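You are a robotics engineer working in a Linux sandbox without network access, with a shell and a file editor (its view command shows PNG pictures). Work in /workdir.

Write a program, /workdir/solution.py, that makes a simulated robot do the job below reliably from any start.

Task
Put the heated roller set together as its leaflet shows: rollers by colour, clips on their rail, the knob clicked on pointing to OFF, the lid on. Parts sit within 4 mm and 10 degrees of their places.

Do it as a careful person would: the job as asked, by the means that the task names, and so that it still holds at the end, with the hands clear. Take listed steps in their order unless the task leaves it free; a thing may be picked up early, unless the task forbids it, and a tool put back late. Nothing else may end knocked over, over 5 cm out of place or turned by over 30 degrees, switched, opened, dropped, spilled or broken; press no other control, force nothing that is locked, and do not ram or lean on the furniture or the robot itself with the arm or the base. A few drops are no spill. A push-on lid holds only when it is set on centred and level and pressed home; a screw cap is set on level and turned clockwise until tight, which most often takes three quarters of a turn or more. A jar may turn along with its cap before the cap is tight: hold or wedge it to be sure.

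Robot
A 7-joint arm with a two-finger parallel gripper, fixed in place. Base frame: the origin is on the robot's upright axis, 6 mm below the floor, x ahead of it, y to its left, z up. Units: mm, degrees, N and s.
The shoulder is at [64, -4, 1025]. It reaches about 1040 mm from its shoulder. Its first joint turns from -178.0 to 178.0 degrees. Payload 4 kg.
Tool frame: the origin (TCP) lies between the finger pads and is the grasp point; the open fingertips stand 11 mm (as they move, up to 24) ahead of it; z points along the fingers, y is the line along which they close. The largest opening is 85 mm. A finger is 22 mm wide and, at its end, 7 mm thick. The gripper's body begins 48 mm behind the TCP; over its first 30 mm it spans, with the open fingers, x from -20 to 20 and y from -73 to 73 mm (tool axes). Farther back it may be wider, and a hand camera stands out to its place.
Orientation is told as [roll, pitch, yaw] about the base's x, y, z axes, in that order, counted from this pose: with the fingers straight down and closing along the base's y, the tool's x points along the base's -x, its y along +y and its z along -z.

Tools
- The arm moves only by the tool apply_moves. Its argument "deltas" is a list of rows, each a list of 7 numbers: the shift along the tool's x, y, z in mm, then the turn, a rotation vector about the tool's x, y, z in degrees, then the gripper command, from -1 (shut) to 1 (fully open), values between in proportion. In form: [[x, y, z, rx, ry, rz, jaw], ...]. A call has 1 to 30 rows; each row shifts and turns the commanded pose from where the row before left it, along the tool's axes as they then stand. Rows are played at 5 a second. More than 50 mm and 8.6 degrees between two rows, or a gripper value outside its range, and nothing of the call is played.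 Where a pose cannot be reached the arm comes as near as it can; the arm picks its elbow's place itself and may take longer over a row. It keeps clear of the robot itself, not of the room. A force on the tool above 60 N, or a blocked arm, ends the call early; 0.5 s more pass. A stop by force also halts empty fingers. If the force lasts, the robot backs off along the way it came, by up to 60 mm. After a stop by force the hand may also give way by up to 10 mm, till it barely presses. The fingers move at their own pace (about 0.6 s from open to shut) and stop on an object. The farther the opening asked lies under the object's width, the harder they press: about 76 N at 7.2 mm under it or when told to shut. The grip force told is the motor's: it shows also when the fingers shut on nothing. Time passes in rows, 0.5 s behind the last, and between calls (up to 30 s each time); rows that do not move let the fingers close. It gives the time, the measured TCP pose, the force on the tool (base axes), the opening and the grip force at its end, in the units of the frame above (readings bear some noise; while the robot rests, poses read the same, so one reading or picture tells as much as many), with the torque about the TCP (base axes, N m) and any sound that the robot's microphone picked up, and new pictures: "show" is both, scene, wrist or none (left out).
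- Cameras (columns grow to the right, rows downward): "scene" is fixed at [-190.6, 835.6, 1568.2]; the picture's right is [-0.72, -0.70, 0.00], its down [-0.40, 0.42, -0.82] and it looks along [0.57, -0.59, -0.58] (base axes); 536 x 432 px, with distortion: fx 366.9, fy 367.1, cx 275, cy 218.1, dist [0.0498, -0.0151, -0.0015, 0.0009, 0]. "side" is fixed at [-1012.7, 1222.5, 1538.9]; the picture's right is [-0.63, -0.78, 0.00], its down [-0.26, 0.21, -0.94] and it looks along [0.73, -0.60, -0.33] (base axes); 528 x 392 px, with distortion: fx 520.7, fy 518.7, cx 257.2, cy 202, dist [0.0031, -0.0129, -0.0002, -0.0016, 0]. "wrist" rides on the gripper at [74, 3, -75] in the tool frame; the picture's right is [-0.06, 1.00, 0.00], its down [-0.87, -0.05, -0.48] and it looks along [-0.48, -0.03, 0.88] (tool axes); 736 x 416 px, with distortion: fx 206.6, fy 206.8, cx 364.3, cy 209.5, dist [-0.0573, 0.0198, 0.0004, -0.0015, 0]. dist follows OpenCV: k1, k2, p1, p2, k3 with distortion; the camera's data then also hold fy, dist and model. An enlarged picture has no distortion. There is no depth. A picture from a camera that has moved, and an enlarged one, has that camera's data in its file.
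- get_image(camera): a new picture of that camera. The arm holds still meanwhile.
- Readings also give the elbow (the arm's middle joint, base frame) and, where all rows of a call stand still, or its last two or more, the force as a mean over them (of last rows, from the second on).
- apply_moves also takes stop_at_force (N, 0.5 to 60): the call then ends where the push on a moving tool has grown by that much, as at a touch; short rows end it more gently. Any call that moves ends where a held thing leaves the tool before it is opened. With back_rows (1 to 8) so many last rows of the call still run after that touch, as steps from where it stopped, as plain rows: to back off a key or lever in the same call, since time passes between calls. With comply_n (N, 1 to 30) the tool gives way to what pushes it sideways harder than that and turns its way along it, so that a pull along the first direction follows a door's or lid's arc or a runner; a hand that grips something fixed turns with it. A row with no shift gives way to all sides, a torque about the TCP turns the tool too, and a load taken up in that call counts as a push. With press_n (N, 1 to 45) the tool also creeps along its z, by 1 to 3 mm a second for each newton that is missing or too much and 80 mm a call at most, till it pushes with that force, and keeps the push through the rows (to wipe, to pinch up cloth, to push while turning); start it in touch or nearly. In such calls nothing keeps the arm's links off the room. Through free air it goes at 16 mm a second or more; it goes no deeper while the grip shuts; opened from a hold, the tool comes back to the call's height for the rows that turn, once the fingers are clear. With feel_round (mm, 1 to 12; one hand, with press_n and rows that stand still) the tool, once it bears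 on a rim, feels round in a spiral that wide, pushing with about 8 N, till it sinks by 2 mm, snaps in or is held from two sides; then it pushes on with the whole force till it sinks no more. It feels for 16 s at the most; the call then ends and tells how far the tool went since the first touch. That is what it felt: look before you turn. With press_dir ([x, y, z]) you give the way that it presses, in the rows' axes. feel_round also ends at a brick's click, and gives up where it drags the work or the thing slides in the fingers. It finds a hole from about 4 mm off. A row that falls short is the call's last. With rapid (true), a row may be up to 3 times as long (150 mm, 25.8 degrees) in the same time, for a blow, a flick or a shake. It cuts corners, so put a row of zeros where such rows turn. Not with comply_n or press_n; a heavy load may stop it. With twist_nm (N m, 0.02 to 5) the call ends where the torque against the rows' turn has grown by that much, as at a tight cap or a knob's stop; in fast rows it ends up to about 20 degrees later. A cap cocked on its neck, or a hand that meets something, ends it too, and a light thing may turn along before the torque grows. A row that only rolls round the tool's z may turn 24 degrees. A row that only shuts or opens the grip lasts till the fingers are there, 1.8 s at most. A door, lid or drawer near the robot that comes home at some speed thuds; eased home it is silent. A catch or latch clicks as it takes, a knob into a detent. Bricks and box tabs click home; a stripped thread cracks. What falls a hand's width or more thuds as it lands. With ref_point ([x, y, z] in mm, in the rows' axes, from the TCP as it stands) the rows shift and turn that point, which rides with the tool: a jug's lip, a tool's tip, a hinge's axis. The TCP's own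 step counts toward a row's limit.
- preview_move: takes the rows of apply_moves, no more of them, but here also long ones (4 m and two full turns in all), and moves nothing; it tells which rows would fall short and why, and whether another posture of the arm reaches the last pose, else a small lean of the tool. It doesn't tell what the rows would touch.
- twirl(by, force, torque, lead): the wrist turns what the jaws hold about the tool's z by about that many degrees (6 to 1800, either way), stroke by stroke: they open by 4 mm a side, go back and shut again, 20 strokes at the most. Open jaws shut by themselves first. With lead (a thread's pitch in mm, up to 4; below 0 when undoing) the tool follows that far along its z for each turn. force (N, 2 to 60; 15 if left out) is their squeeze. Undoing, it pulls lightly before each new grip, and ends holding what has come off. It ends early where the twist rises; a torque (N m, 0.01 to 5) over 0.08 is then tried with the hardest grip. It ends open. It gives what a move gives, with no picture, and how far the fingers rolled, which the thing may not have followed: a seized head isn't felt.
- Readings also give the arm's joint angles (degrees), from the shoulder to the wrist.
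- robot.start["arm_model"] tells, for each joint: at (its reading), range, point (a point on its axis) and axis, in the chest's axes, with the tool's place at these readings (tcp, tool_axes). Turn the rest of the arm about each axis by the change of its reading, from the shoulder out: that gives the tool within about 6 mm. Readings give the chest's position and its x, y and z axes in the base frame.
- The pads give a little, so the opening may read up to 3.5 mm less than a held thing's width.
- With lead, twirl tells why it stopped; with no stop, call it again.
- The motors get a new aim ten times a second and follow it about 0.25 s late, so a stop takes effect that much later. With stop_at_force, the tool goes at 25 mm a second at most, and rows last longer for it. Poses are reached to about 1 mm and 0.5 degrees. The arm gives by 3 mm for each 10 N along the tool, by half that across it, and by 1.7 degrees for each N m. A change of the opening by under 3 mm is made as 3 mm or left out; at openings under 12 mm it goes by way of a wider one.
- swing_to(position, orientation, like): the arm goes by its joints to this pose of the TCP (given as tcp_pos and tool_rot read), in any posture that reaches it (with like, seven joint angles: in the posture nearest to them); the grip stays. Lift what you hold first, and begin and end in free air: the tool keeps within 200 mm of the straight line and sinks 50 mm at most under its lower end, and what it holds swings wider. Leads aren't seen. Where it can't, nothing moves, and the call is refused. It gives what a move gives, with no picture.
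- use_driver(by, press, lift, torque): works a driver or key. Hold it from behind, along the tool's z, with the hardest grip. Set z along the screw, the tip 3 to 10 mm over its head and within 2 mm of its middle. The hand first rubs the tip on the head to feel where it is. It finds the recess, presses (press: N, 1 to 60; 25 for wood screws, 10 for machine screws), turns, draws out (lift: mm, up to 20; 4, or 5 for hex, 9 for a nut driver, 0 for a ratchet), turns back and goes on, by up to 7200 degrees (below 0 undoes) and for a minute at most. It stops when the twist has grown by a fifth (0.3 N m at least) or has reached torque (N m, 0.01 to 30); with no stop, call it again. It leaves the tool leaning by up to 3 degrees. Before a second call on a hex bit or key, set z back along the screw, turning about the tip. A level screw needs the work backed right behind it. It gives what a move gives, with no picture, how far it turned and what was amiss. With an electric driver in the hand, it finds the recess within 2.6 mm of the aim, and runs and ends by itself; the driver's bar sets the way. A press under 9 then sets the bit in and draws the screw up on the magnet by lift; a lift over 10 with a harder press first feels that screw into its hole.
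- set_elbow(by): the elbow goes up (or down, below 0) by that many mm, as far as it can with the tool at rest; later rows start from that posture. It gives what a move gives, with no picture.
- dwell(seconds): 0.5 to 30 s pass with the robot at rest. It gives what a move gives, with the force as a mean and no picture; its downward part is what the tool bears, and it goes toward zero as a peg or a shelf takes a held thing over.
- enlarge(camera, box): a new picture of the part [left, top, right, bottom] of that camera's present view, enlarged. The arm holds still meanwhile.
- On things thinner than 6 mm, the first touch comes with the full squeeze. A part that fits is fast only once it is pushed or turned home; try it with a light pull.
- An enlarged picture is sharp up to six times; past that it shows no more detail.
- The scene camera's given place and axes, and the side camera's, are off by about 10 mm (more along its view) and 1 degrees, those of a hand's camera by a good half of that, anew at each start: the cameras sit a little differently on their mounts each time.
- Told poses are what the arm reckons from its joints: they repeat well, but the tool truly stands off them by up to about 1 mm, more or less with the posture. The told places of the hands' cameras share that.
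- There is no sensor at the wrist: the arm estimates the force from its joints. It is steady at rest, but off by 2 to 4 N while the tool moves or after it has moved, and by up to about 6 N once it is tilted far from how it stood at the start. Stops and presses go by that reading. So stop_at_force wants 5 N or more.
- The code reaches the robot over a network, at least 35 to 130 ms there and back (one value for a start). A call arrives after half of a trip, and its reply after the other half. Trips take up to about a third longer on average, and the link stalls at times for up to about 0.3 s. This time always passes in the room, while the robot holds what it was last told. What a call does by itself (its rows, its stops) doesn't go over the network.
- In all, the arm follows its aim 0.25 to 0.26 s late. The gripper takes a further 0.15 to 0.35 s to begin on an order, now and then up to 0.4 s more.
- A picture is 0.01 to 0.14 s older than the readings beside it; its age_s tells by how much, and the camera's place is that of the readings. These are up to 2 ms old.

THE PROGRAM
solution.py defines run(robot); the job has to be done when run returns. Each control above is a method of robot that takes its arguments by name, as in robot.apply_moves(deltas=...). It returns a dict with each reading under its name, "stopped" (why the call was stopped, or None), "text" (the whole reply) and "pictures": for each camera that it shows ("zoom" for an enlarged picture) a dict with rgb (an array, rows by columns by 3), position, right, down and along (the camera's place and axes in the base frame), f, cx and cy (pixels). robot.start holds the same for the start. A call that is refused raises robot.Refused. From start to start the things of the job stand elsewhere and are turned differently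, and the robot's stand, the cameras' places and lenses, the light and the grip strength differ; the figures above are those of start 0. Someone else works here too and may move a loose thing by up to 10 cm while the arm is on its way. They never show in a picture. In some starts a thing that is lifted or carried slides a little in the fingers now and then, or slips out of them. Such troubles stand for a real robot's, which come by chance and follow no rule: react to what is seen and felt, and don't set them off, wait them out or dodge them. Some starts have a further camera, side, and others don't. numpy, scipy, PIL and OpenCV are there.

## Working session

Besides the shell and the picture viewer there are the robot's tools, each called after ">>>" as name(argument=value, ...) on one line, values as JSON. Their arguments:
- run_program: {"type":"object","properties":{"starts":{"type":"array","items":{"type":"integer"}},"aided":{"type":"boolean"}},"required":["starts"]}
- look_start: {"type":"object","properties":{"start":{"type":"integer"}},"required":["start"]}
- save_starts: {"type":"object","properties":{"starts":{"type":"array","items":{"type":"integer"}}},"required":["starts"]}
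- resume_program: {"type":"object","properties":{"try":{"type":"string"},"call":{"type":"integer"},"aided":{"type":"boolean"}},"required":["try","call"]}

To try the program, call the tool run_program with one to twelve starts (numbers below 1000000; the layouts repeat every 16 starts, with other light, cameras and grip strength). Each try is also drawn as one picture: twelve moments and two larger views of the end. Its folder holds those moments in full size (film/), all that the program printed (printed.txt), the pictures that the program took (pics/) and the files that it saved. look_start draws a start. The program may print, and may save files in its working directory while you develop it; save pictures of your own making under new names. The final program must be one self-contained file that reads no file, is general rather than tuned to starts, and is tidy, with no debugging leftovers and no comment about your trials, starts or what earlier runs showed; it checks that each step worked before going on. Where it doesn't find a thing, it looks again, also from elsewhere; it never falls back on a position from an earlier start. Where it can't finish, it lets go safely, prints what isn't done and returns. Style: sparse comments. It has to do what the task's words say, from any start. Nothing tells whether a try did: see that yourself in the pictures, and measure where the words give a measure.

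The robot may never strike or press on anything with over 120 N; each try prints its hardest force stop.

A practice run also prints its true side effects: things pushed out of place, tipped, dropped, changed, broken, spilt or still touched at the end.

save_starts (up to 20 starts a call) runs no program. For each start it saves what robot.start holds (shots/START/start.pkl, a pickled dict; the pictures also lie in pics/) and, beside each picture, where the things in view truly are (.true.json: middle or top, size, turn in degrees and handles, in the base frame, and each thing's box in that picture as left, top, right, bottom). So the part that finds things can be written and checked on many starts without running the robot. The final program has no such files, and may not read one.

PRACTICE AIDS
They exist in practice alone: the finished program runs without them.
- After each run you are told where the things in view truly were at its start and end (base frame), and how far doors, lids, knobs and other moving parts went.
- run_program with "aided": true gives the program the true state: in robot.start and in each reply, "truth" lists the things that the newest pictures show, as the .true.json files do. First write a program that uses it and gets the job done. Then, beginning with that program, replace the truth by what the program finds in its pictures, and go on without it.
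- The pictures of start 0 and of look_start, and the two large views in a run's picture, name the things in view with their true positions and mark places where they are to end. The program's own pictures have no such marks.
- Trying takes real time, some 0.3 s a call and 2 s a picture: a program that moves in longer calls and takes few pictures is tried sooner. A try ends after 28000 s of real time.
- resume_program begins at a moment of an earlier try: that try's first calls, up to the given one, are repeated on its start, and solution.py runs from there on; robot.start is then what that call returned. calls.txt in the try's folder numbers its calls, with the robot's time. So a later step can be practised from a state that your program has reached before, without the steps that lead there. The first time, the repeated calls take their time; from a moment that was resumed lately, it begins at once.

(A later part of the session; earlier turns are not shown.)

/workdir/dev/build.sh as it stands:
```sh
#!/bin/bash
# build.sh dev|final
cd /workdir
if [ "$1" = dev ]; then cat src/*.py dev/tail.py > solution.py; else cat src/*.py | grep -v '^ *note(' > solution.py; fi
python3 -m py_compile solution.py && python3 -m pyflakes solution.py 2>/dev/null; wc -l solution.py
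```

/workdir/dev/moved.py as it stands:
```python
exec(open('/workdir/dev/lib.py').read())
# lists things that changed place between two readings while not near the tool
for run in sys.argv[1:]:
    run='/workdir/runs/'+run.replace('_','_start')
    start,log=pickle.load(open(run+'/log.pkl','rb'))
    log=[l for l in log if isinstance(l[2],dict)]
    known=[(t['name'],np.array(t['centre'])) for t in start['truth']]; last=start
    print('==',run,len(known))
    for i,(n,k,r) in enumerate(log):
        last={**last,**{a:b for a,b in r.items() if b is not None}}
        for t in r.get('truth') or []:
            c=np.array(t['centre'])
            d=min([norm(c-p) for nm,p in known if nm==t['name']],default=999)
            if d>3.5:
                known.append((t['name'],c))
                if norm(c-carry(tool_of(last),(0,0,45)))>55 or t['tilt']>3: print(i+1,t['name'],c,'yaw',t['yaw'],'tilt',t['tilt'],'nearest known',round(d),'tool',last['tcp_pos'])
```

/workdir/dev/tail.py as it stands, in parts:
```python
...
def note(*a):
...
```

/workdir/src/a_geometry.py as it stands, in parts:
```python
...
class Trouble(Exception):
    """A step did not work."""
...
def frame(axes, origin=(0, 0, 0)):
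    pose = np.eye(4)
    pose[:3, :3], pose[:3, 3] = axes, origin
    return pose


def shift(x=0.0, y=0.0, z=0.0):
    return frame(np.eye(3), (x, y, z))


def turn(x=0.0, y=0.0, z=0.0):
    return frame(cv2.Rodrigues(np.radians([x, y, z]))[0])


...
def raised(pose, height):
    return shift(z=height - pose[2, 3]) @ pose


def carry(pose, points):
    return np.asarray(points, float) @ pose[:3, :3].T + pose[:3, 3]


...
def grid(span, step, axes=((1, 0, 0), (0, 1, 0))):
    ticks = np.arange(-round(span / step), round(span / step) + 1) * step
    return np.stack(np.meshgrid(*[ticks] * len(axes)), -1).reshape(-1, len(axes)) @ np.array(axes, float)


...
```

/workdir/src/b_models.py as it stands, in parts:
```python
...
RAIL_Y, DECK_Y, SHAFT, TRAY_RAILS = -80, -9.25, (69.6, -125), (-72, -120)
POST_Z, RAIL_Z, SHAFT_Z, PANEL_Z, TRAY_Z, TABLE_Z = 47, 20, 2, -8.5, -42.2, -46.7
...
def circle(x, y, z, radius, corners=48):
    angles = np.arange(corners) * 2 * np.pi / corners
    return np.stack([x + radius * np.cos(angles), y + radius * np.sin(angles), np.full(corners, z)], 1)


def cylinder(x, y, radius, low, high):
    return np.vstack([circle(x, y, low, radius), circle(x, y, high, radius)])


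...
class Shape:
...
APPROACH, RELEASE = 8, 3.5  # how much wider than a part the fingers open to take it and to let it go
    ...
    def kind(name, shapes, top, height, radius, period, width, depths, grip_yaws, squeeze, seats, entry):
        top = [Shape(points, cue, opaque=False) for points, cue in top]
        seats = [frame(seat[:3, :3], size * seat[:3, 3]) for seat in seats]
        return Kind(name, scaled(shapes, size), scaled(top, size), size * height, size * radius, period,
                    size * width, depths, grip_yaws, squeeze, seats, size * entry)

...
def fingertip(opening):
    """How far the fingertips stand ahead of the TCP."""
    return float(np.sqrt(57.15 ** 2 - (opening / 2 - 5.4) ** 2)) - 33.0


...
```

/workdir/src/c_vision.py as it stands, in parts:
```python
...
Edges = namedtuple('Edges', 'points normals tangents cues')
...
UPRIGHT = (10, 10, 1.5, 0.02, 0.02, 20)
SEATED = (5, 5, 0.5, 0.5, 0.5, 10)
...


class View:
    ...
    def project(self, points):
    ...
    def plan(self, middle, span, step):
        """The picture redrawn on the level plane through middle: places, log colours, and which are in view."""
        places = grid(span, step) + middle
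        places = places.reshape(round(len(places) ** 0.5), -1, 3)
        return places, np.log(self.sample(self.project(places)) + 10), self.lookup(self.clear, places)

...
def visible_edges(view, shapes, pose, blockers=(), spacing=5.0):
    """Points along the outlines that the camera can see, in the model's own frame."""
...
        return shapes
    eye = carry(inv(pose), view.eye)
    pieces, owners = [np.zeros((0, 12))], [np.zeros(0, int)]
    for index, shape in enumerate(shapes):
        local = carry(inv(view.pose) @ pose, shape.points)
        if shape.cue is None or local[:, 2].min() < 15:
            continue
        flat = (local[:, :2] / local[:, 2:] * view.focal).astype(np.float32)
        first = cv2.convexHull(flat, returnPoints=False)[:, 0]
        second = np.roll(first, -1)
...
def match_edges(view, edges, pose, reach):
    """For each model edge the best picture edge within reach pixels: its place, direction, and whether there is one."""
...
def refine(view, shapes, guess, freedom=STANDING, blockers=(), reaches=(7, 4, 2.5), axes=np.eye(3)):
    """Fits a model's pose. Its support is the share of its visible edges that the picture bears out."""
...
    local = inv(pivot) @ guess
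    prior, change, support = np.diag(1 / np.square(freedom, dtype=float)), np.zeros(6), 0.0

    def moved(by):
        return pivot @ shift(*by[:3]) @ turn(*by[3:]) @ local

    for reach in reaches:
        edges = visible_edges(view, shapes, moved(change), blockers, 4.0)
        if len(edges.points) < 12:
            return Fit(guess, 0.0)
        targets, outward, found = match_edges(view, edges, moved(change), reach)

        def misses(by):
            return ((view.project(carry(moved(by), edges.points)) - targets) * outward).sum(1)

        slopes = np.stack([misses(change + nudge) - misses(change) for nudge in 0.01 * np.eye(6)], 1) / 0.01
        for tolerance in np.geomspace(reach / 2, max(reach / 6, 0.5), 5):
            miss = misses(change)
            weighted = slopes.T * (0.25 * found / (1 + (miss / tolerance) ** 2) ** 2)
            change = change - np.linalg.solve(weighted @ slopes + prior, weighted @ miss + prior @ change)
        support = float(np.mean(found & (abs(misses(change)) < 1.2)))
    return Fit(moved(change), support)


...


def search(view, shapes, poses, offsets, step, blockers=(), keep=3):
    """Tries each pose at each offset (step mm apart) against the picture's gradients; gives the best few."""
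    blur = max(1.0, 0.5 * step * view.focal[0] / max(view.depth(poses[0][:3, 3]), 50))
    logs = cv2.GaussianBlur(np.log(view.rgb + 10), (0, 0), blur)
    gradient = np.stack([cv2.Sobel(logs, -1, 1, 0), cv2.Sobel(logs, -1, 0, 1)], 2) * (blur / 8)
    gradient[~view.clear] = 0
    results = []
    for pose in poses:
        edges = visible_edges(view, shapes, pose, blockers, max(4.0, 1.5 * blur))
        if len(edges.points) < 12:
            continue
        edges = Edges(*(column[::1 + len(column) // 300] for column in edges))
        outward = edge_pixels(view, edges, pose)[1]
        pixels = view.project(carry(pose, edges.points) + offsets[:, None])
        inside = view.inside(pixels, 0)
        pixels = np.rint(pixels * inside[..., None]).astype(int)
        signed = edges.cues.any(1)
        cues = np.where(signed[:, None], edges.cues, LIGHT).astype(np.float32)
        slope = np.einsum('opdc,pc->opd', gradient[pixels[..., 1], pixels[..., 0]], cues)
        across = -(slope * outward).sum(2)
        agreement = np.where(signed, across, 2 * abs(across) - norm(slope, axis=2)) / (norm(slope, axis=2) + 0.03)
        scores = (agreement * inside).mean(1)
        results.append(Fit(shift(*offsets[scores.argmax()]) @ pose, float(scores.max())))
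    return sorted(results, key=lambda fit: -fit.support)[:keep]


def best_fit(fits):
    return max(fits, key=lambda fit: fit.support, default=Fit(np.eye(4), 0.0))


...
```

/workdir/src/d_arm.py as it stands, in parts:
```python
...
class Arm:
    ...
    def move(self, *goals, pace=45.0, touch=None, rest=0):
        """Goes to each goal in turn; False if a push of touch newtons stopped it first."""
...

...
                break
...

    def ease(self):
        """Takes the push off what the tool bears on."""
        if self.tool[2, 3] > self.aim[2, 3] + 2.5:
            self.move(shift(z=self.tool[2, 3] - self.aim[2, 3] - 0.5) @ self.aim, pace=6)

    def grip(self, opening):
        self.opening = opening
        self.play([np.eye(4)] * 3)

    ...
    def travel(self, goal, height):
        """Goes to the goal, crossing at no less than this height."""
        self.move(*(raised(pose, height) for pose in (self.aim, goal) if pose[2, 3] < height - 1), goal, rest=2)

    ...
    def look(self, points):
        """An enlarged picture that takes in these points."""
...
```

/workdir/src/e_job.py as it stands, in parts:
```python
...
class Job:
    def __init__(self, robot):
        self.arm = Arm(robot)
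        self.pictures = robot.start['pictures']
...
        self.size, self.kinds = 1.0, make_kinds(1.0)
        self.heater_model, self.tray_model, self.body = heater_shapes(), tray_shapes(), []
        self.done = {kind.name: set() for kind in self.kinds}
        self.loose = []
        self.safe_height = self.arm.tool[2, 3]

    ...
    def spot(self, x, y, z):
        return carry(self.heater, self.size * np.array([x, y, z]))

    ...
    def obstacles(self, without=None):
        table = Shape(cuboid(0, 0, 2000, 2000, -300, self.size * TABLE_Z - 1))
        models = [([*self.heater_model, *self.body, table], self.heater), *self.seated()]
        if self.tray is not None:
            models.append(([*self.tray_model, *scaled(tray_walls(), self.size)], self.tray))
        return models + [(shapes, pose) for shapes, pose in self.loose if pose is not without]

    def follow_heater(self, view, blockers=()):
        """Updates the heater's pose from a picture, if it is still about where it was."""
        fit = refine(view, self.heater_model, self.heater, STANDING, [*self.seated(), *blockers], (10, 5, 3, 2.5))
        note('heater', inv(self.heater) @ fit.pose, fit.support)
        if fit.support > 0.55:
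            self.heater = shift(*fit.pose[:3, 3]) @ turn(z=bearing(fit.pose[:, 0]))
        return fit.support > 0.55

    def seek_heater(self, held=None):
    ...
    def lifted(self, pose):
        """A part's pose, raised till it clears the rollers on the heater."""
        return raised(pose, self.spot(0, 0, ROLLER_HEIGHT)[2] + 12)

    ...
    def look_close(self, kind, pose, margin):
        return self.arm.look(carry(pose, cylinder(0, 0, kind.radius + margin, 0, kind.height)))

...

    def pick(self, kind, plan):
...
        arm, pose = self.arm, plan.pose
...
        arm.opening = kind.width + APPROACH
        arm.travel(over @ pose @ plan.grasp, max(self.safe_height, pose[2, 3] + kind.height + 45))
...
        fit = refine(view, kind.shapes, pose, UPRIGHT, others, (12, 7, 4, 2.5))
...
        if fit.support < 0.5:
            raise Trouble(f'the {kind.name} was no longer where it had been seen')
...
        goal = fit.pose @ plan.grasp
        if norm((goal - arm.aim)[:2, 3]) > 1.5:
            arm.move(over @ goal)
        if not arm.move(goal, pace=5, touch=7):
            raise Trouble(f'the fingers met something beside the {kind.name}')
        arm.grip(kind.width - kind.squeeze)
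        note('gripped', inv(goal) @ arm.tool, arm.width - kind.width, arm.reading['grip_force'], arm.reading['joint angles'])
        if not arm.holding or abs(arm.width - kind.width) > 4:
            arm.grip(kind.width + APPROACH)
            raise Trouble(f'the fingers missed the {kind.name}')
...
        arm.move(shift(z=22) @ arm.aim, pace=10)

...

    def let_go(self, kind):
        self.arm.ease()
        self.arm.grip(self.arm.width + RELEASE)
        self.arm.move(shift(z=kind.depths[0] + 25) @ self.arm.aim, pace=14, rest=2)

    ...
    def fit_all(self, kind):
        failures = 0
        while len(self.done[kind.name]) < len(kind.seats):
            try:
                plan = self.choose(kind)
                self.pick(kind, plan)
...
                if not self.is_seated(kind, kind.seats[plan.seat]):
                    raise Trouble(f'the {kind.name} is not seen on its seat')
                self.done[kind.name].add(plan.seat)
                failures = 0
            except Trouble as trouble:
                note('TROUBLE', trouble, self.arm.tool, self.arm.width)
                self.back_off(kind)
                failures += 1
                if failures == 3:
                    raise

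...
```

```bash
cd /workdir
python3 - <<'E'
import re
p='/workdir/src/c_vision.py'; s=open(p).read()
s=s.replace("""IN_HAND = (3, 2, 0.1, 0.2, 1, 4)
SLID = (5, 2, 3, 0.2, 6, 4)
""","""GROUNDED = (5, 5, 0.02, 0.02, 0.02, 10)
GRIPPED = (0.3, 2, 0.02, 0.02, 0.02, 0.02)
SLID = (5, 0.5, 5, 0.2, 10, 1)
""")
s=s.replace('''    """Points along the outlines that the camera can see, in the model's own frame."""
''','''    """Points along the outlines that the camera can see, in the model's own frame."""
    if isinstance(shapes, Edges):
        return shapes
''')
s=s.replace("""    pivot = frame(axes, carry(guess, np.mean([s.middle for s in shapes], 0)))
""","""    middles = shapes.points if isinstance(shapes, Edges) else [shape.middle for shape in shapes]
    pivot = frame(axes, carry(guess, np.mean(middles, 0)))
""")
s=s.replace('''def search(view''','''def imprint(view, shapes, pose, blockers=()):
    """The model's edges that a picture shows, each moved to just where it is seen. They serve as a model in turn."""
    edges = visible_edges(view, shapes, pose, blockers, 4.0)
    targets, outward, found = match_edges(view, edges, pose, 3)
    pixels, nudged = (view.project(carry(pose, edges.points + step * edges.normals)) for step in (0, 1))
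    offsets = ((targets - pixels) * outward).sum(1) / ((nudged - pixels) * outward).sum(1)
    points = edges.points + offsets[:, None] * edges.normals
    return Edges(points[found], edges.normals[found], edges.tangents[found], 0 * edges.cues[found])


def search(view''')
open(p,'w').write(s)

p='/workdir/src/d_arm.py'; s=open(p).read()
s=s.replace('''    def ease(self):''','''    def home_in(self, goal, point):
        """Comes down to the goal in steps; gives the shift of the aim that brings a point of the tool truly there."""
        offset = np.zeros(2)
        for height in (5, 2.5, 0):
            self.move(shift(*offset, height) @ goal, pace=20)
            miss = (carry(goal, point) - carry(self.tool, point))[:2]
            note('  miss', miss)
            if norm(miss) < 0.3:
                break
            offset += 0.8 * miss
        return shift(*offset)

    def ease(self):''')
open(p,'w').write(s)

p='/workdir/src/e_job.py'; s=open(p).read()
a=s.index("    def pick(self"); b=s.index("    def let_go(self")
s=s[:a]+'''    def ground(self, kind, pose):
        """The height at which such a part stands there."""
        x, y, _ = carry(inv(self.tray), pose[:3, 3]) / self.size
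        if abs(x) > 127 or abs(y) > 153:
            return self.spot(0, 0, TABLE_Z)[2]
        on_rail = kind.name == 'clip' and abs(x + 38) < 70 and min(abs(y - rail) for rail in TRAY_RAILS) < 4.5
        return self.spot(0, 0, TRAY_Z + 2 * on_rail)[2]

    def pick(self, kind, plan):
        """Takes the part up."""
        arm, pose = self.arm, plan.pose
        over, others = shift(z=kind.depths[0] + 14), self.obstacles(plan.pose)
        arm.opening = kind.width + APPROACH
        arm.travel(over @ pose @ plan.grasp, max(self.safe_height, pose[2, 3] + kind.height + 45))
        view = self.look_close(kind, pose, 20)
        fit = refine(view, kind.shapes, pose, UPRIGHT, others, (12, 7, 4, 2.5))
        note('hover', inv(pose) @ fit.pose, fit.support, 'z', fit.pose[2, 3] - self.ground(kind, fit.pose))
        if fit.support < 0.5:
            raise Trouble(f'the {kind.name} was no longer where it had been seen')
        fit = refine(view, kind.shapes, raised(fit.pose, self.ground(kind, fit.pose)), GROUNDED, others)
        note('grounded', inv(pose) @ fit.pose, fit.support)
        goal = fit.pose @ plan.grasp
        if norm((goal - arm.aim)[:2, 3]) > 1.5:
            arm.move(over @ goal)
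        if not arm.move(goal, pace=5, touch=7):
            raise Trouble(f'the fingers met something beside the {kind.name}')
        arm.grip(kind.width - kind.squeeze)
        note('gripped', inv(goal) @ arm.tool, arm.width - kind.width, arm.reading['grip_force'], arm.reading['joint angles'])
        if not arm.holding or abs(arm.width - kind.width) > 4:
            arm.grip(kind.width + APPROACH)
            raise Trouble(f'the fingers missed the {kind.name}')
        self.taken_at, held, tool = arm.aim, inv(plan.grasp), arm.tool
        held[::2, 3] = (inv(tool) @ fit.pose)[::2, 3]
        view = self.look_close(kind, tool @ held, 30)
        fit = refine(view, kind.shapes, tool @ held, GRIPPED, others, (10, 6, 4, 2.5), tool[:3, :3])
        note('reference', inv(tool) @ fit.pose @ inv(held), fit.support)
        self.held, self.marks = inv(tool) @ fit.pose, imprint(view, kind.shapes, fit.pose, others)
        arm.move(shift(z=22) @ arm.aim, pace=10)

    def follow_held(self, view, kind):
        """Updates how the part lies in the fingers, if it has slid or tipped between the pads."""
        tool = self.arm.tool
        still = best = refine(view, self.marks, tool @ self.held, (0.05,) * 6, (), (2.5,))
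        pads = shift(z=fingertip(kind.width) - 5)
        poses = [tool @ pads @ turn(y=angle) @ inv(pads) @ self.held for angle in range(-24, 25, 3)]
        for guess in [still, *search(view, self.marks, poses, grid(12, 0.6, tool[:3, :3].T[::2]), 0.6)]:
            best = best_fit([best, refine(view, self.marks, guess.pose, SLID, (), (7, 4, 2.5), tool[:3, :3])])
        note('in hand', inv(pads) @ inv(tool) @ best.pose @ inv(self.held) @ pads, still.support, best.support, len(self.marks.points), 'foot', inv(tool @ self.held) @ best.pose)
        if best.support > still.support + 0.15:
            note('SLID')
            self.held = inv(tool) @ best.pose

    def aim_at_seat(self, kind, seat):
        """Hovers over the seat and measures both the heater and how the part lies in the fingers."""
        arm = self.arm
        for _ in range(4):
            goal = self.lifted(self.heater @ seat) @ inv(self.held)
            arm.travel(goal, goal[2, 3])
            if not arm.holding:
                raise Trouble(f'the {kind.name} slipped out')
            view = arm.look(np.vstack([carry(arm.tool @ self.held, cylinder(0, 0, kind.radius + 6, 0, kind.height)),
                                       carry(self.heater @ seat, circle(0, 0, 0, 55))]))
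            self.follow_held(view, kind)
            if self.follow_heater(view, [(kind.shapes, arm.tool @ self.held)]):
                return
            self.seek_heater((kind.shapes, self.held))
        raise Trouble('the heater was not seen clearly')

    def slide_on(self, kind, goal, force):
        """Lowers the held part onto its seat; False if it does not get there."""
        arm = self.arm
        true = goal
        goal = arm.home_in(shift(z=kind.entry + 4) @ goal, self.held[:3, 3]) @ goal
        free = arm.move(shift(z=kind.entry - 5) @ goal, pace=2, touch=force)
        note('entered', free, inv(true @ self.held) @ arm.tool @ self.held, arm.reading['wrist_force'])
        free = free and arm.move(shift(z=-1.5) @ goal, pace=4.5, touch=force)
        gap = arm.tool[2, 3] - goal[2, 3]
        note('inserted', free, 'gap', gap, inv(true @ self.held) @ arm.tool @ self.held, arm.reading['wrist_force'])
        if kind.name != 'knob':
            return gap < 3
        for force in (20, 35, 50):
            if 'snap' in arm.reading['text'] or gap > kind.entry - 2:
                break
            arm.move(shift(z=-0.55 * force) @ goal, pace=2, touch=force)
            note('pressed', arm.tool[2, 3] - goal[2, 3], arm.reading['wrist_force'])
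        return 'snap' in arm.reading['text']

    def place(self, kind, plan):
        seat = kind.seats[plan.seat] @ turn(z=plan.spin)
        for aside, force in ((0, 10), (0, 14), (1.2, 14), (-1.2, 14)):
            self.aim_at_seat(kind, seat)
            if self.slide_on(kind, self.heater @ shift(y=aside) @ seat @ inv(self.held), force):
                return self.let_go(kind)
        raise Trouble(f'the {kind.name} would not go onto its seat')

'''+s[b:]
s=s.replace("""                self.place(kind, plan, self.pick(kind, plan))
""","""                self.pick(kind, plan)
                self.place(kind, plan)
""")
s=s.replace("self.heater = self.tray = self.taken_at = None","self.heater = self.tray = self.taken_at = self.held = self.marks = None")
open(p,'w').write(s)
E
dev/build.sh dev
```

```text
1199 solution.py
```

>>> run_program(starts=[7,8,9,10,11,12,13,14,15,17,18,19], aided=true)

```text
start 7: the program crashed; ended at 64 s after 27 calls; force stops 0; side effects: hr large0 is still touched; picture: runs/009_start7/film.png
truly, at the start (base frame, mm): roller heater middle [285.0, 492.0, 719.0], turned -50.0 degrees; large hair roller middle [508.0, 384.0, 707.0], turned 61.0 degrees; large hair roller middle [497.0, 212.0, 707.0], turned -180.0 degrees; large hair roller middle [510.0, 302.0, 707.0], turned 62.0 degrees; large hair roller middle [457.0, 429.0, 707.0], turned -34.0 degrees; medium hair roller middle [396.0, 322.0, 707.0], turned -141.0 degrees; medium hair roller middle [573.0, 303.0, 707.0], turned 12.0 degrees; medium hair roller middle [474.0, 335.0, 707.0], turned -83.0 degrees; medium hair roller middle [468.0, 267.0, 707.0], turned -115.0 degrees; small hair roller middle [528.0, 338.0, 707.0], turned -87.0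 degrees; small hair roller middle [423.0, 266.0, 707.0], turned 153.0 degrees; small hair roller middle [429.0, 368.0, 707.0], turned 58.0 degrees; small hair roller middle [558.0, 236.0, 707.0], turned -71.0 degrees; roller clip middle [314.0, 227.0, 698.0], turned 143.0 degrees; roller clip middle [352.0, 216.0, 700.0], turned 138.0 degrees; roller clip middle [382.0, 189.0, 700.0], turned 138.0 degrees
truly, at the end (base frame, mm): roller heater middle [285.0, 492.0, 719.0], turned -50.0 degrees; large hair roller middle [293.0, 598.0, 817.0], turned -45.0 degrees; large hair roller middle [497.0, 212.0, 707.0], turned -180.0 degrees; large hair roller middle [510.0, 302.0, 707.0], turned 62.0 degrees; large hair roller middle [457.0, 429.0, 707.0], turned -34.0 degrees; medium hair roller middle [396.0, 322.0, 707.0], turned -141.0 degrees; medium hair roller middle [573.0, 303.0, 707.0], turned 12.0 degrees; medium hair roller middle [474.0, 335.0, 707.0], turned -83.0 degrees; medium hair roller middle [468.0, 267.0, 707.0], turned -115.0 degrees; small hair roller middle [528.0, 338.0, 707.0], turned -87.0 degrees; small hair roller middle [423.0, 266.0, 707.0], turned 153.0 degrees; small hair roller middle [429.0, 368.0, 707.0], turned 58.0 degrees; small hair roller middle [558.0, 236.0, 707.0], turned -71.0 degrees; roller clip middle [314.0, 227.0, 698.0], turned 143.0 degrees; roller clip middle [352.0, 216.0, 700.0], turned 138.0 degrees; roller clip middle [382.0, 189.0, 700.0], turned 138.0 degrees
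Traceback (most recent call last):
  File "solution.py", line 1180, in run
    _run(Tap())
    ~~~~^^^^^^^
  File "solution.py", line 1124, in run
    job.assemble()
    ~~~~~~~~~~~~^^
  File "solution.py", line 1118, in assemble
    self.fit_all(kind)
    ~~~~~~~~~~~~^^^^^^
  File "solution.py", line 1103, in fit_all
    self.place(kind, plan)
    ~~~~~~~~~~^^^^^^^^^^^^
  File "solution.py", line 1061, in place
    self.aim_at_seat(kind, seat)
    ~~~~~~~~~~~~~~~~^^^^^^^^^^^^
  File "solution.py", line 1033, in aim_at_seat
    self.follow_held(view, kind)
    ~~~~~~~~~~~~~~~~^^^^^^^^^^^^
  File "solution.py", line 1013, in follow_held
    still = best = refine(view, self.marks, tool @ self.held, (0.05,) * 6, (), (2.5,))
                   ~~~~~~^^^^^^^^^^^^^^^^^^^^^^^^^^^^^^^^^^^^^^^^^^^^^^^^^^^^^^^^^^^^^
  File "solution.py", line 1169, in spy
    fits.append((N[0], who, len(shapes), shapes[0].extent, guess, fit.pose, fit.support))
                                         ^^^^^^^^^^^^^^^^
AttributeError: 'numpy.ndarray' object has no attribute 'extent'

start 8: the program crashed; ended at 59 s after 26 calls; force stops 0; side effects: hr large2 is still touched; picture: runs/009_start8/film.png
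truly, at the start (base frame, mm): roller heater middle [144.0, 606.0, 759.0], turned -42.0 degrees; large hair roller middle [383.0, 495.0, 747.0], turned 138.0 degrees; large hair roller middle [391.0, 329.0, 747.0], turned -135.0 degrees; large hair roller middle [382.0, 396.0, 747.0], turned 162.0 degrees; large hair roller middle [320.0, 539.0, 747.0], turned 31.0 degrees; medium hair roller middle [246.0, 462.0, 747.0], turned 93.0 degrees; medium hair roller middle [479.0, 433.0, 747.0], turned -136.0 degrees; medium hair roller middle [353.0, 463.0, 747.0], turned -69.0 degrees; medium hair roller middle [326.0, 357.0, 747.0], turned 173.0 degrees; small hair roller middle [440.0, 450.0, 747.0], turned -8.0 degrees; small hair roller middle [314.0, 407.0, 747.0], turned 53.0 degrees; small hair roller middle [295.0, 498.0, 747.0], turned 136.0 degrees; small hair roller middle [437.0, 372.0, 747.0], turned -117.0 degrees; roller clip middle [203.0, 369.0, 737.0], turned 148.0 degrees; roller clip middle [208.0, 329.0, 737.0], turned 134.0 degrees; roller clip middle [248.0, 301.0, 737.0], turned 151.0 degrees
truly, at the end (base frame, mm): roller heater middle [144.0, 606.0, 759.0], turned -42.0 degrees; large hair roller middle [383.0, 495.0, 747.0], turned 138.0 degrees; large hair roller middle [391.0, 329.0, 747.0], turned -135.0 degrees; large hair roller middle [134.0, 718.0, 857.0], turned 138.0 degrees; large hair roller middle [320.0, 539.0, 747.0], turned 31.0 degrees; medium hair roller middle [246.0, 462.0, 747.0], turned 93.0 degrees; medium hair roller middle [479.0, 433.0, 747.0], turned -136.0 degrees; medium hair roller middle [353.0, 463.0, 747.0], turned -69.0 degrees; medium hair roller middle [326.0, 357.0, 747.0], turned 173.0 degrees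; small hair roller middle [440.0, 450.0, 747.0], turned -8.0 degrees; small hair roller middle [314.0, 407.0, 747.0], turned 53.0 degrees; small hair roller middle [295.0, 498.0, 747.0], turned 136.0 degrees; small hair roller middle [437.0, 372.0, 747.0], turned -117.0 degrees; roller clip middle [203.0, 369.0, 737.0], turned 148.0 degrees; roller clip middle [208.0, 329.0, 737.0], turned 134.0 degrees; roller clip middle [248.0, 301.0, 737.0], turned 151.0 degrees
Traceback (most recent call last):
  File "solution.py", line 1180, in run
    _run(Tap())
    ~~~~^^^^^^^
  File "solution.py", line 1124, in run
    job.assemble()
    ~~~~~~~~~~~~^^
  File "solution.py", line 1118, in assemble
    self.fit_all(kind)
    ~~~~~~~~~~~~^^^^^^
  File "solution.py", line 1103, in fit_all
    self.place(kind, plan)
    ~~~~~~~~~~^^^^^^^^^^^^
  File "solution.py", line 1061, in place
    self.aim_at_seat(kind, seat)
    ~~~~~~~~~~~~~~~~^^^^^^^^^^^^
  File "solution.py", line 1033, in aim_at_seat
    self.follow_held(view, kind)
    ~~~~~~~~~~~~~~~~^^^^^^^^^^^^
  File "solution.py", line 1013, in follow_held
    still = best = refine(view, self.marks, tool @ self.held, (0.05,) * 6, (), (2.5,))
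                   ~~~~~~^^^^^^^^^^^^^^^^^^^^^^^^^^^^^^^^^^^^^^^^^^^^^^^^^^^^^^^^^^^^^
  File "solution.py", line 1169, in spy
    fits.append((N[0], who, len(shapes), shapes[0].extent, guess, fit.pose, fit.support))
                                         ^^^^^^^^^^^^^^^^
AttributeError: 'numpy.ndarray' object has no attribute 'extent'

start 9: the program crashed; ended at 58 s after 26 calls; force stops 0; side effects: hr large2 is still touched; picture: runs/009_start9/film.png
truly, at the start (base frame, mm): roller heater middle [220.0, 572.0, 785.0], turned -41.0 degrees; large hair roller middle [482.0, 506.0, 773.0], turned -117.0 degrees; large hair roller middle [513.0, 348.0, 773.0], turned 107.0 degrees; large hair roller middle [504.0, 431.0, 773.0], turned -62.0 degrees; large hair roller middle [430.0, 534.0, 773.0], turned 170.0 degrees; medium hair roller middle [364.0, 460.0, 773.0], turned -128.0 degrees; medium hair roller middle [606.0, 423.0, 773.0], turned 59.0 degrees; medium hair roller middle [445.0, 476.0, 773.0], turned 85.0 degrees; medium hair roller middle [472.0, 379.0, 773.0], turned -30.0 degrees; small hair roller middle [524.0, 476.0, 773.0], turned -103.0 degrees; small hair roller middle [433.0, 404.0, 773.0], turned 93.0 degrees; small hair roller middle [392.0, 497.0, 773.0], turned -149.0 degrees; small hair roller middle [538.0, 390.0, 773.0], turned -159.0 degrees; roller clip middle [300.0, 344.0, 763.0], turned 154.0 degrees; roller clip middle [350.0, 338.0, 763.0], turned 148.0 degrees; roller clip middle [383.0, 297.0, 765.0], turned 143.0 degrees
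truly, at the end (base frame, mm): roller heater middle [220.0, 572.0, 785.0], turned -41.0 degrees; large hair roller middle [482.0, 506.0, 773.0], turned -117.0 degrees; large hair roller middle [513.0, 348.0, 773.0], turned 107.0 degrees; large hair roller middle [208.0, 687.0, 886.0], turned -42.0 degrees; large hair roller middle [430.0, 534.0, 773.0], turned 170.0 degrees; medium hair roller middle [364.0, 460.0, 773.0], turned -128.0 degrees; medium hair roller middle [606.0, 423.0, 773.0], turned 59.0 degrees; medium hair roller middle [445.0, 476.0, 773.0], turned 85.0 degrees; medium hair roller middle [472.0, 379.0, 773.0], turned -30.0 degrees; small hair roller middle [524.0, 476.0, 773.0], turned -103.0 degrees; small hair roller middle [433.0, 404.0, 773.0], turned 93.0 degrees; small hair roller middle [392.0, 497.0, 773.0], turned -149.0 degrees; small hair roller middle [538.0, 390.0, 773.0], turned -159.0 degrees; roller clip middle [300.0, 344.0, 763.0], turned 154.0 degrees; roller clip middle [350.0, 338.0, 763.0], turned 148.0 degrees; roller clip middle [383.0, 297.0, 765.0], turned 143.0 degrees
Traceback (most recent call last):
  File "solution.py", line 1180, in run
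    _run(Tap())
    ~~~~^^^^^^^
  File "solution.py", line 1124, in run
    job.assemble()
    ~~~~~~~~~~~~^^
  File "solution.py", line 1118, in assemble
    self.fit_all(kind)
    ~~~~~~~~~~~~^^^^^^
  File "solution.py", line 1103, in fit_all
    self.place(kind, plan)
    ~~~~~~~~~~^^^^^^^^^^^^
  File "solution.py", line 1061, in place
    self.aim_at_seat(kind, seat)
    ~~~~~~~~~~~~~~~~^^^^^^^^^^^^
  File "solution.py", line 1033, in aim_at_seat
    self.follow_held(view, kind)
    ~~~~~~~~~~~~~~~~^^^^^^^^^^^^
  File "solution.py", line 1013, in follow_held
    still = best = refine(view, self.marks, tool @ self.held, (0.05,) * 6, (), (2.5,))
                   ~~~~~~^^^^^^^^^^^^^^^^^^^^^^^^^^^^^^^^^^^^^^^^^^^^^^^^^^^^^^^^^^^^^
  File "solution.py", line 1169, in spy
    fits.append((N[0], who, len(shapes), shapes[0].extent, guess, fit.pose, fit.support))
                                         ^^^^^^^^^^^^^^^^
AttributeError: 'numpy.ndarray' object has no attribute 'extent'

start 10: the program crashed; ended at 61 s after 26 calls; force stops 0; side effects: hr large0 is still touched; picture: runs/009_start10/film.png
truly, at the start (base frame, mm): roller heater middle [327.0, 559.0, 710.0], turned -49.0 degrees; large hair roller middle [570.0, 444.0, 699.0], turned 81.0 degrees; large hair roller middle [517.0, 276.0, 699.0], turned -139.0 degrees; large hair roller middle [526.0, 353.0, 699.0], turned -12.0 degrees; large hair roller middle [507.0, 489.0, 699.0], turned 6.0 degrees; medium hair roller middle [437.0, 423.0, 699.0], turned 115.0 degrees; medium hair roller middle [634.0, 364.0, 699.0], turned -98.0 degrees; medium hair roller middle [510.0, 416.0, 699.0], turned -36.0 degrees; medium hair roller middle [499.0, 317.0, 699.0], turned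 -42.0 degrees; small hair roller middle [602.0, 389.0, 699.0], turned 1.0 degrees; small hair roller middle [455.0, 359.0, 699.0], turned -24.0 degrees; small hair roller middle [487.0, 446.0, 699.0], turned 118.0 degrees; small hair roller middle [570.0, 308.0, 699.0], turned -3.0 degrees; roller clip middle [365.0, 360.0, 690.0], turned 129.0 degrees; roller clip middle [364.0, 315.0, 690.0], turned 123.0 degrees; roller clip middle [419.0, 294.0, 690.0], turned 136.0 degrees
truly, at the end (base frame, mm): roller heater middle [327.0, 559.0, 710.0], turned -49.0 degrees; large hair roller middle [331.0, 663.0, 802.0], turned 131.0 degrees; large hair roller middle [517.0, 276.0, 699.0], turned -139.0 degrees; large hair roller middle [526.0, 353.0, 699.0], turned -12.0 degrees; large hair roller middle [507.0, 489.0, 699.0], turned 6.0 degrees; medium hair roller middle [437.0, 423.0, 699.0], turned 115.0 degrees; medium hair roller middle [634.0, 364.0, 699.0], turned -98.0 degrees; medium hair roller middle [510.0, 416.0, 699.0], turned -36.0 degrees; medium hair roller middle [499.0, 317.0, 699.0], turned -42.0 degrees; small hair roller middle [602.0, 389.0, 699.0], turned 1.0 degrees; small hair roller middle [455.0, 359.0, 699.0], turned -24.0 degrees; small hair roller middle [487.0, 446.0, 699.0], turned 118.0 degrees; small hair roller middle [570.0, 308.0, 699.0], turned -3.0 degrees; roller clip middle [365.0, 360.0, 690.0], turned 129.0 degrees; roller clip middle [364.0, 315.0, 690.0], turned 123.0 degrees; roller clip middle [419.0, 294.0, 690.0], turned 136.0 degrees
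Traceback (most recent call last):
  File "solution.py", line 1180, in run
    _run(Tap())
    ~~~~^^^^^^^
  File "solution.py", line 1124, in run
    job.assemble()
    ~~~~~~~~~~~~^^
  File "solution.py", line 1118, in assemble
    self.fit_all(kind)
    ~~~~~~~~~~~~^^^^^^
  File "solution.py", line 1103, in fit_all
    self.place(kind, plan)
    ~~~~~~~~~~^^^^^^^^^^^^
  File "solution.py", line 1061, in place
    self.aim_at_seat(kind, seat)
    ~~~~~~~~~~~~~~~~^^^^^^^^^^^^
  File "solution.py", line 1033, in aim_at_seat
    self.follow_held(view, kind)
    ~~~~~~~~~~~~~~~~^^^^^^^^^^^^
  File "solution.py", line 1013, in follow_held
    still = best = refine(view, self.marks, tool @ self.held, (0.05,) * 6, (), (2.5,))
                   ~~~~~~^^^^^^^^^^^^^^^^^^^^^^^^^^^^^^^^^^^^^^^^^^^^^^^^^^^^^^^^^^^^^
  File "solution.py", line 1169, in spy
    fits.append((N[0], who, len(shapes), shapes[0].extent, guess, fit.pose, fit.support))
                                         ^^^^^^^^^^^^^^^^
AttributeError: 'numpy.ndarray' object has no attribute 'extent'

start 11: the program crashed; ended at 61 s after 26 calls; force stops 0; side effects: hr large3 is still touched; picture: runs/009_start11/film.png
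truly, at the start (base frame, mm): roller heater middle [169.0, 555.0, 729.0], turned -50.0 degrees; large hair roller middle [415.0, 425.0, 717.0], turned 134.0 degrees; large hair roller middle [407.0, 242.0, 717.0], turned -135.0 degrees; large hair roller middle [409.0, 338.0, 717.0], turned -39.0 degrees; large hair roller middle [383.0, 464.0, 717.0], turned -79.0 degrees; medium hair roller middle [276.0, 387.0, 717.0], turned -15.0 degrees; medium hair roller middle [509.0, 344.0, 717.0], turned 131.0 degrees; medium hair roller middle [368.0, 369.0, 717.0], turned -66.0 degrees; medium hair roller middle [383.0, 288.0, 717.0], turned 54.0 degrees; small hair roller middle [481.0, 377.0, 717.0], turned 174.0 degrees; small hair roller middle [332.0, 327.0, 717.0], turned -105.0 degrees; small hair roller middle [347.0, 405.0, 717.0], turned -109.0 degrees; small hair roller middle [450.0, 296.0, 717.0], turned 112.0 degrees; roller clip middle [217.0, 296.0, 708.0], turned -45.0 degrees; roller clip middle [250.0, 268.0, 708.0], turned 135.0 degrees; roller clip middle [306.0, 249.0, 708.0], turned 143.0 degrees
truly, at the end (base frame, mm): roller heater middle [169.0, 555.0, 729.0], turned -50.0 degrees; large hair roller middle [415.0, 425.0, 717.0], turned 134.0 degrees; large hair roller middle [407.0, 242.0, 717.0], turned -135.0 degrees; large hair roller middle [409.0, 338.0, 717.0], turned -39.0 degrees; large hair roller middle [176.0, 662.0, 824.0], turned -51.0 degrees; medium hair roller middle [276.0, 387.0, 717.0], turned -15.0 degrees; medium hair roller middle [509.0, 344.0, 717.0], turned 131.0 degrees; medium hair roller middle [368.0, 369.0, 717.0], turned -66.0 degrees; medium hair roller middle [383.0, 288.0, 717.0], turned 54.0 degrees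; small hair roller middle [481.0, 377.0, 717.0], turned 174.0 degrees; small hair roller middle [332.0, 327.0, 717.0], turned -105.0 degrees; small hair roller middle [347.0, 405.0, 717.0], turned -109.0 degrees; small hair roller middle [450.0, 296.0, 717.0], turned 112.0 degrees; roller clip middle [217.0, 296.0, 708.0], turned -45.0 degrees; roller clip middle [250.0, 268.0, 708.0], turned 135.0 degrees; roller clip middle [306.0, 249.0, 708.0], turned 143.0 degrees
Traceback (most recent call last):
  File "solution.py", line 1180, in run
    _run(Tap())
    ~~~~^^^^^^^
  File "solution.py", line 1124, in run
    job.assemble()
    ~~~~~~~~~~~~^^
  File "solution.py", line 1118, in assemble
    self.fit_all(kind)
    ~~~~~~~~~~~~^^^^^^
  File "solution.py", line 1103, in fit_all
    self.place(kind, plan)
    ~~~~~~~~~~^^^^^^^^^^^^
  File "solution.py", line 1061, in place
    self.aim_at_seat(kind, seat)
    ~~~~~~~~~~~~~~~~^^^^^^^^^^^^
  File "solution.py", line 1033, in aim_at_seat
    self.follow_held(view, kind)
    ~~~~~~~~~~~~~~~~^^^^^^^^^^^^
  File "solution.py", line 1013, in follow_held
    still = best = refine(view, self.marks, tool @ self.held, (0.05,) * 6, (), (2.5,))
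                   ~~~~~~^^^^^^^^^^^^^^^^^^^^^^^^^^^^^^^^^^^^^^^^^^^^^^^^^^^^^^^^^^^^^
  File "solution.py", line 1169, in spy
    fits.append((N[0], who, len(shapes), shapes[0].extent, guess, fit.pose, fit.support))
                                         ^^^^^^^^^^^^^^^^
AttributeError: 'numpy.ndarray' object has no attribute 'extent'

start 12: the program crashed; ended at 59 s after 26 calls; force stops 0; side effects: hr large2 is still touched; picture: runs/009_start12/film.png
truly, at the start (base frame, mm): roller heater middle [214.0, 638.0, 692.0], turned -18.0 degrees; large hair roller middle [458.0, 579.0, 681.0], turned -179.0 degrees; large hair roller middle [481.0, 392.0, 681.0], turned 31.0 degrees; large hair roller middle [452.0, 505.0, 681.0], turned 165.0 degrees; large hair roller middle [392.0, 602.0, 681.0], turned 71.0 degrees; medium hair roller middle [350.0, 519.0, 681.0], turned 21.0 degrees; medium hair roller middle [542.0, 531.0, 681.0], turned 106.0 degrees; medium hair roller middle [424.0, 545.0, 681.0], turned -73.0 degrees; medium hair roller middle [426.0, 447.0, 681.0], turned -88.0 degrees; small hair roller middle [496.0, 528.0, 681.0], turned 152.0 degrees; small hair roller middle [404.0, 483.0, 681.0], turned -125.0 degrees; small hair roller middle [392.0, 562.0, 681.0], turned 41.0 degrees; small hair roller middle [502.0, 465.0, 681.0], turned 3.0 degrees; roller clip middle [297.0, 416.0, 672.0], turned 138.0 degrees; roller clip middle [339.0, 415.0, 672.0], turned 158.0 degrees; roller clip middle [378.0, 356.0, 672.0], turned 131.0 degrees
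truly, at the end (base frame, mm): roller heater middle [214.0, 638.0, 692.0], turned -18.0 degrees; large hair roller middle [458.0, 579.0, 681.0], turned -179.0 degrees; large hair roller middle [481.0, 392.0, 681.0], turned 31.0 degrees; large hair roller middle [166.0, 727.0, 783.0], turned 161.0 degrees; large hair roller middle [392.0, 602.0, 681.0], turned 71.0 degrees; medium hair roller middle [350.0, 519.0, 681.0], turned 21.0 degrees; medium hair roller middle [542.0, 531.0, 681.0], turned 106.0 degrees; medium hair roller middle [424.0, 545.0, 681.0], turned -73.0 degrees; medium hair roller middle [426.0, 447.0, 681.0], turned -88.0 degrees; small hair roller middle [496.0, 528.0, 681.0], turned 152.0 degrees; small hair roller middle [404.0, 483.0, 681.0], turned -125.0 degrees; small hair roller middle [392.0, 562.0, 681.0], turned 41.0 degrees; small hair roller middle [502.0, 465.0, 681.0], turned 3.0 degrees; roller clip middle [297.0, 416.0, 672.0], turned 138.0 degrees; roller clip middle [339.0, 415.0, 672.0], turned 158.0 degrees; roller clip middle [378.0, 356.0, 672.0], turned 131.0 degrees
Traceback (most recent call last):
  File "solution.py", line 1180, in run
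    _run(Tap())
    ~~~~^^^^^^^
  File "solution.py", line 1124, in run
    job.assemble()
    ~~~~~~~~~~~~^^
  File "solution.py", line 1118, in assemble
    self.fit_all(kind)
    ~~~~~~~~~~~~^^^^^^
  File "solution.py", line 1103, in fit_all
    self.place(kind, plan)
    ~~~~~~~~~~^^^^^^^^^^^^
  File "solution.py", line 1061, in place
    self.aim_at_seat(kind, seat)
    ~~~~~~~~~~~~~~~~^^^^^^^^^^^^
  File "solution.py", line 1033, in aim_at_seat
    self.follow_held(view, kind)
    ~~~~~~~~~~~~~~~~^^^^^^^^^^^^
  File "solution.py", line 1013, in follow_held
    still = best = refine(view, self.marks, tool @ self.held, (0.05,) * 6, (), (2.5,))
                   ~~~~~~^^^^^^^^^^^^^^^^^^^^^^^^^^^^^^^^^^^^^^^^^^^^^^^^^^^^^^^^^^^^^
  File "solution.py", line 1169, in spy
    fits.append((N[0], who, len(shapes), shapes[0].extent, guess, fit.pose, fit.support))
                                         ^^^^^^^^^^^^^^^^
AttributeError: 'numpy.ndarray' object has no attribute 'extent'

start 13: the program crashed; ended at 62 s after 26 calls; force stops 0; side effects: hr large2 is still touched; picture: runs/009_start13/film.png
truly, at the start (base frame, mm): roller heater middle [121.0, 529.0, 716.0], turned -30.0 degrees; large hair roller middle [379.0, 482.0, 705.0], turned 43.0 degrees; large hair roller middle [446.0, 326.0, 705.0], turned -145.0 degrees; large hair roller middle [397.0, 412.0, 705.0], turned 18.0 degrees; large hair roller middle [314.0, 491.0, 705.0], turned 82.0 degrees; medium hair roller middle [265.0, 417.0, 705.0], turned 147.0 degrees; medium hair roller middle [467.0, 457.0, 705.0], turned 140.0 degrees; medium hair roller middle [351.0, 418.0, 705.0], turned 6.0 degrees; medium hair roller middle [384.0, 348.0, 705.0], turned 47.0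 degrees; small hair roller middle [437.0, 486.0, 705.0], turned 62.0 degrees; small hair roller middle [336.0, 376.0, 705.0], turned 152.0 degrees; small hair roller middle [322.0, 447.0, 705.0], turned -116.0 degrees; small hair roller middle [464.0, 382.0, 705.0], turned 139.0 degrees; roller clip middle [248.0, 298.0, 695.0], turned 170.0 degrees; roller clip middle [288.0, 297.0, 697.0], turned 158.0 degrees; roller clip middle [339.0, 261.0, 695.0], turned 150.0 degrees
truly, at the end (base frame, mm): roller heater middle [121.0, 529.0, 716.0], turned -30.0 degrees; large hair roller middle [379.0, 482.0, 705.0], turned 43.0 degrees; large hair roller middle [446.0, 326.0, 705.0], turned -145.0 degrees; large hair roller middle [91.0, 631.0, 811.0], turned -31.0 degrees; large hair roller middle [314.0, 491.0, 705.0], turned 82.0 degrees; medium hair roller middle [265.0, 417.0, 705.0], turned 147.0 degrees; medium hair roller middle [467.0, 457.0, 705.0], turned 140.0 degrees; medium hair roller middle [351.0, 418.0, 705.0], turned 6.0 degrees; medium hair roller middle [384.0, 348.0, 705.0], turned 47.0 degrees; small hair roller middle [437.0, 486.0, 705.0], turned 62.0 degrees; small hair roller middle [336.0, 376.0, 705.0], turned 152.0 degrees; small hair roller middle [322.0, 447.0, 705.0], turned -116.0 degrees; small hair roller middle [464.0, 382.0, 705.0], turned 139.0 degrees; roller clip middle [248.0, 298.0, 695.0], turned 170.0 degrees; roller clip middle [288.0, 297.0, 697.0], turned 158.0 degrees; roller clip middle [339.0, 261.0, 695.0], turned 150.0 degrees
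Traceback (most recent call last):
  File "solution.py", line 1180, in run
    _run(Tap())
    ~~~~^^^^^^^
  File "solution.py", line 1124, in run
    job.assemble()
    ~~~~~~~~~~~~^^
  File "solution.py", line 1118, in assemble
    self.fit_all(kind)
    ~~~~~~~~~~~~^^^^^^
  File "solution.py", line 1103, in fit_all
    self.place(kind, plan)
    ~~~~~~~~~~^^^^^^^^^^^^
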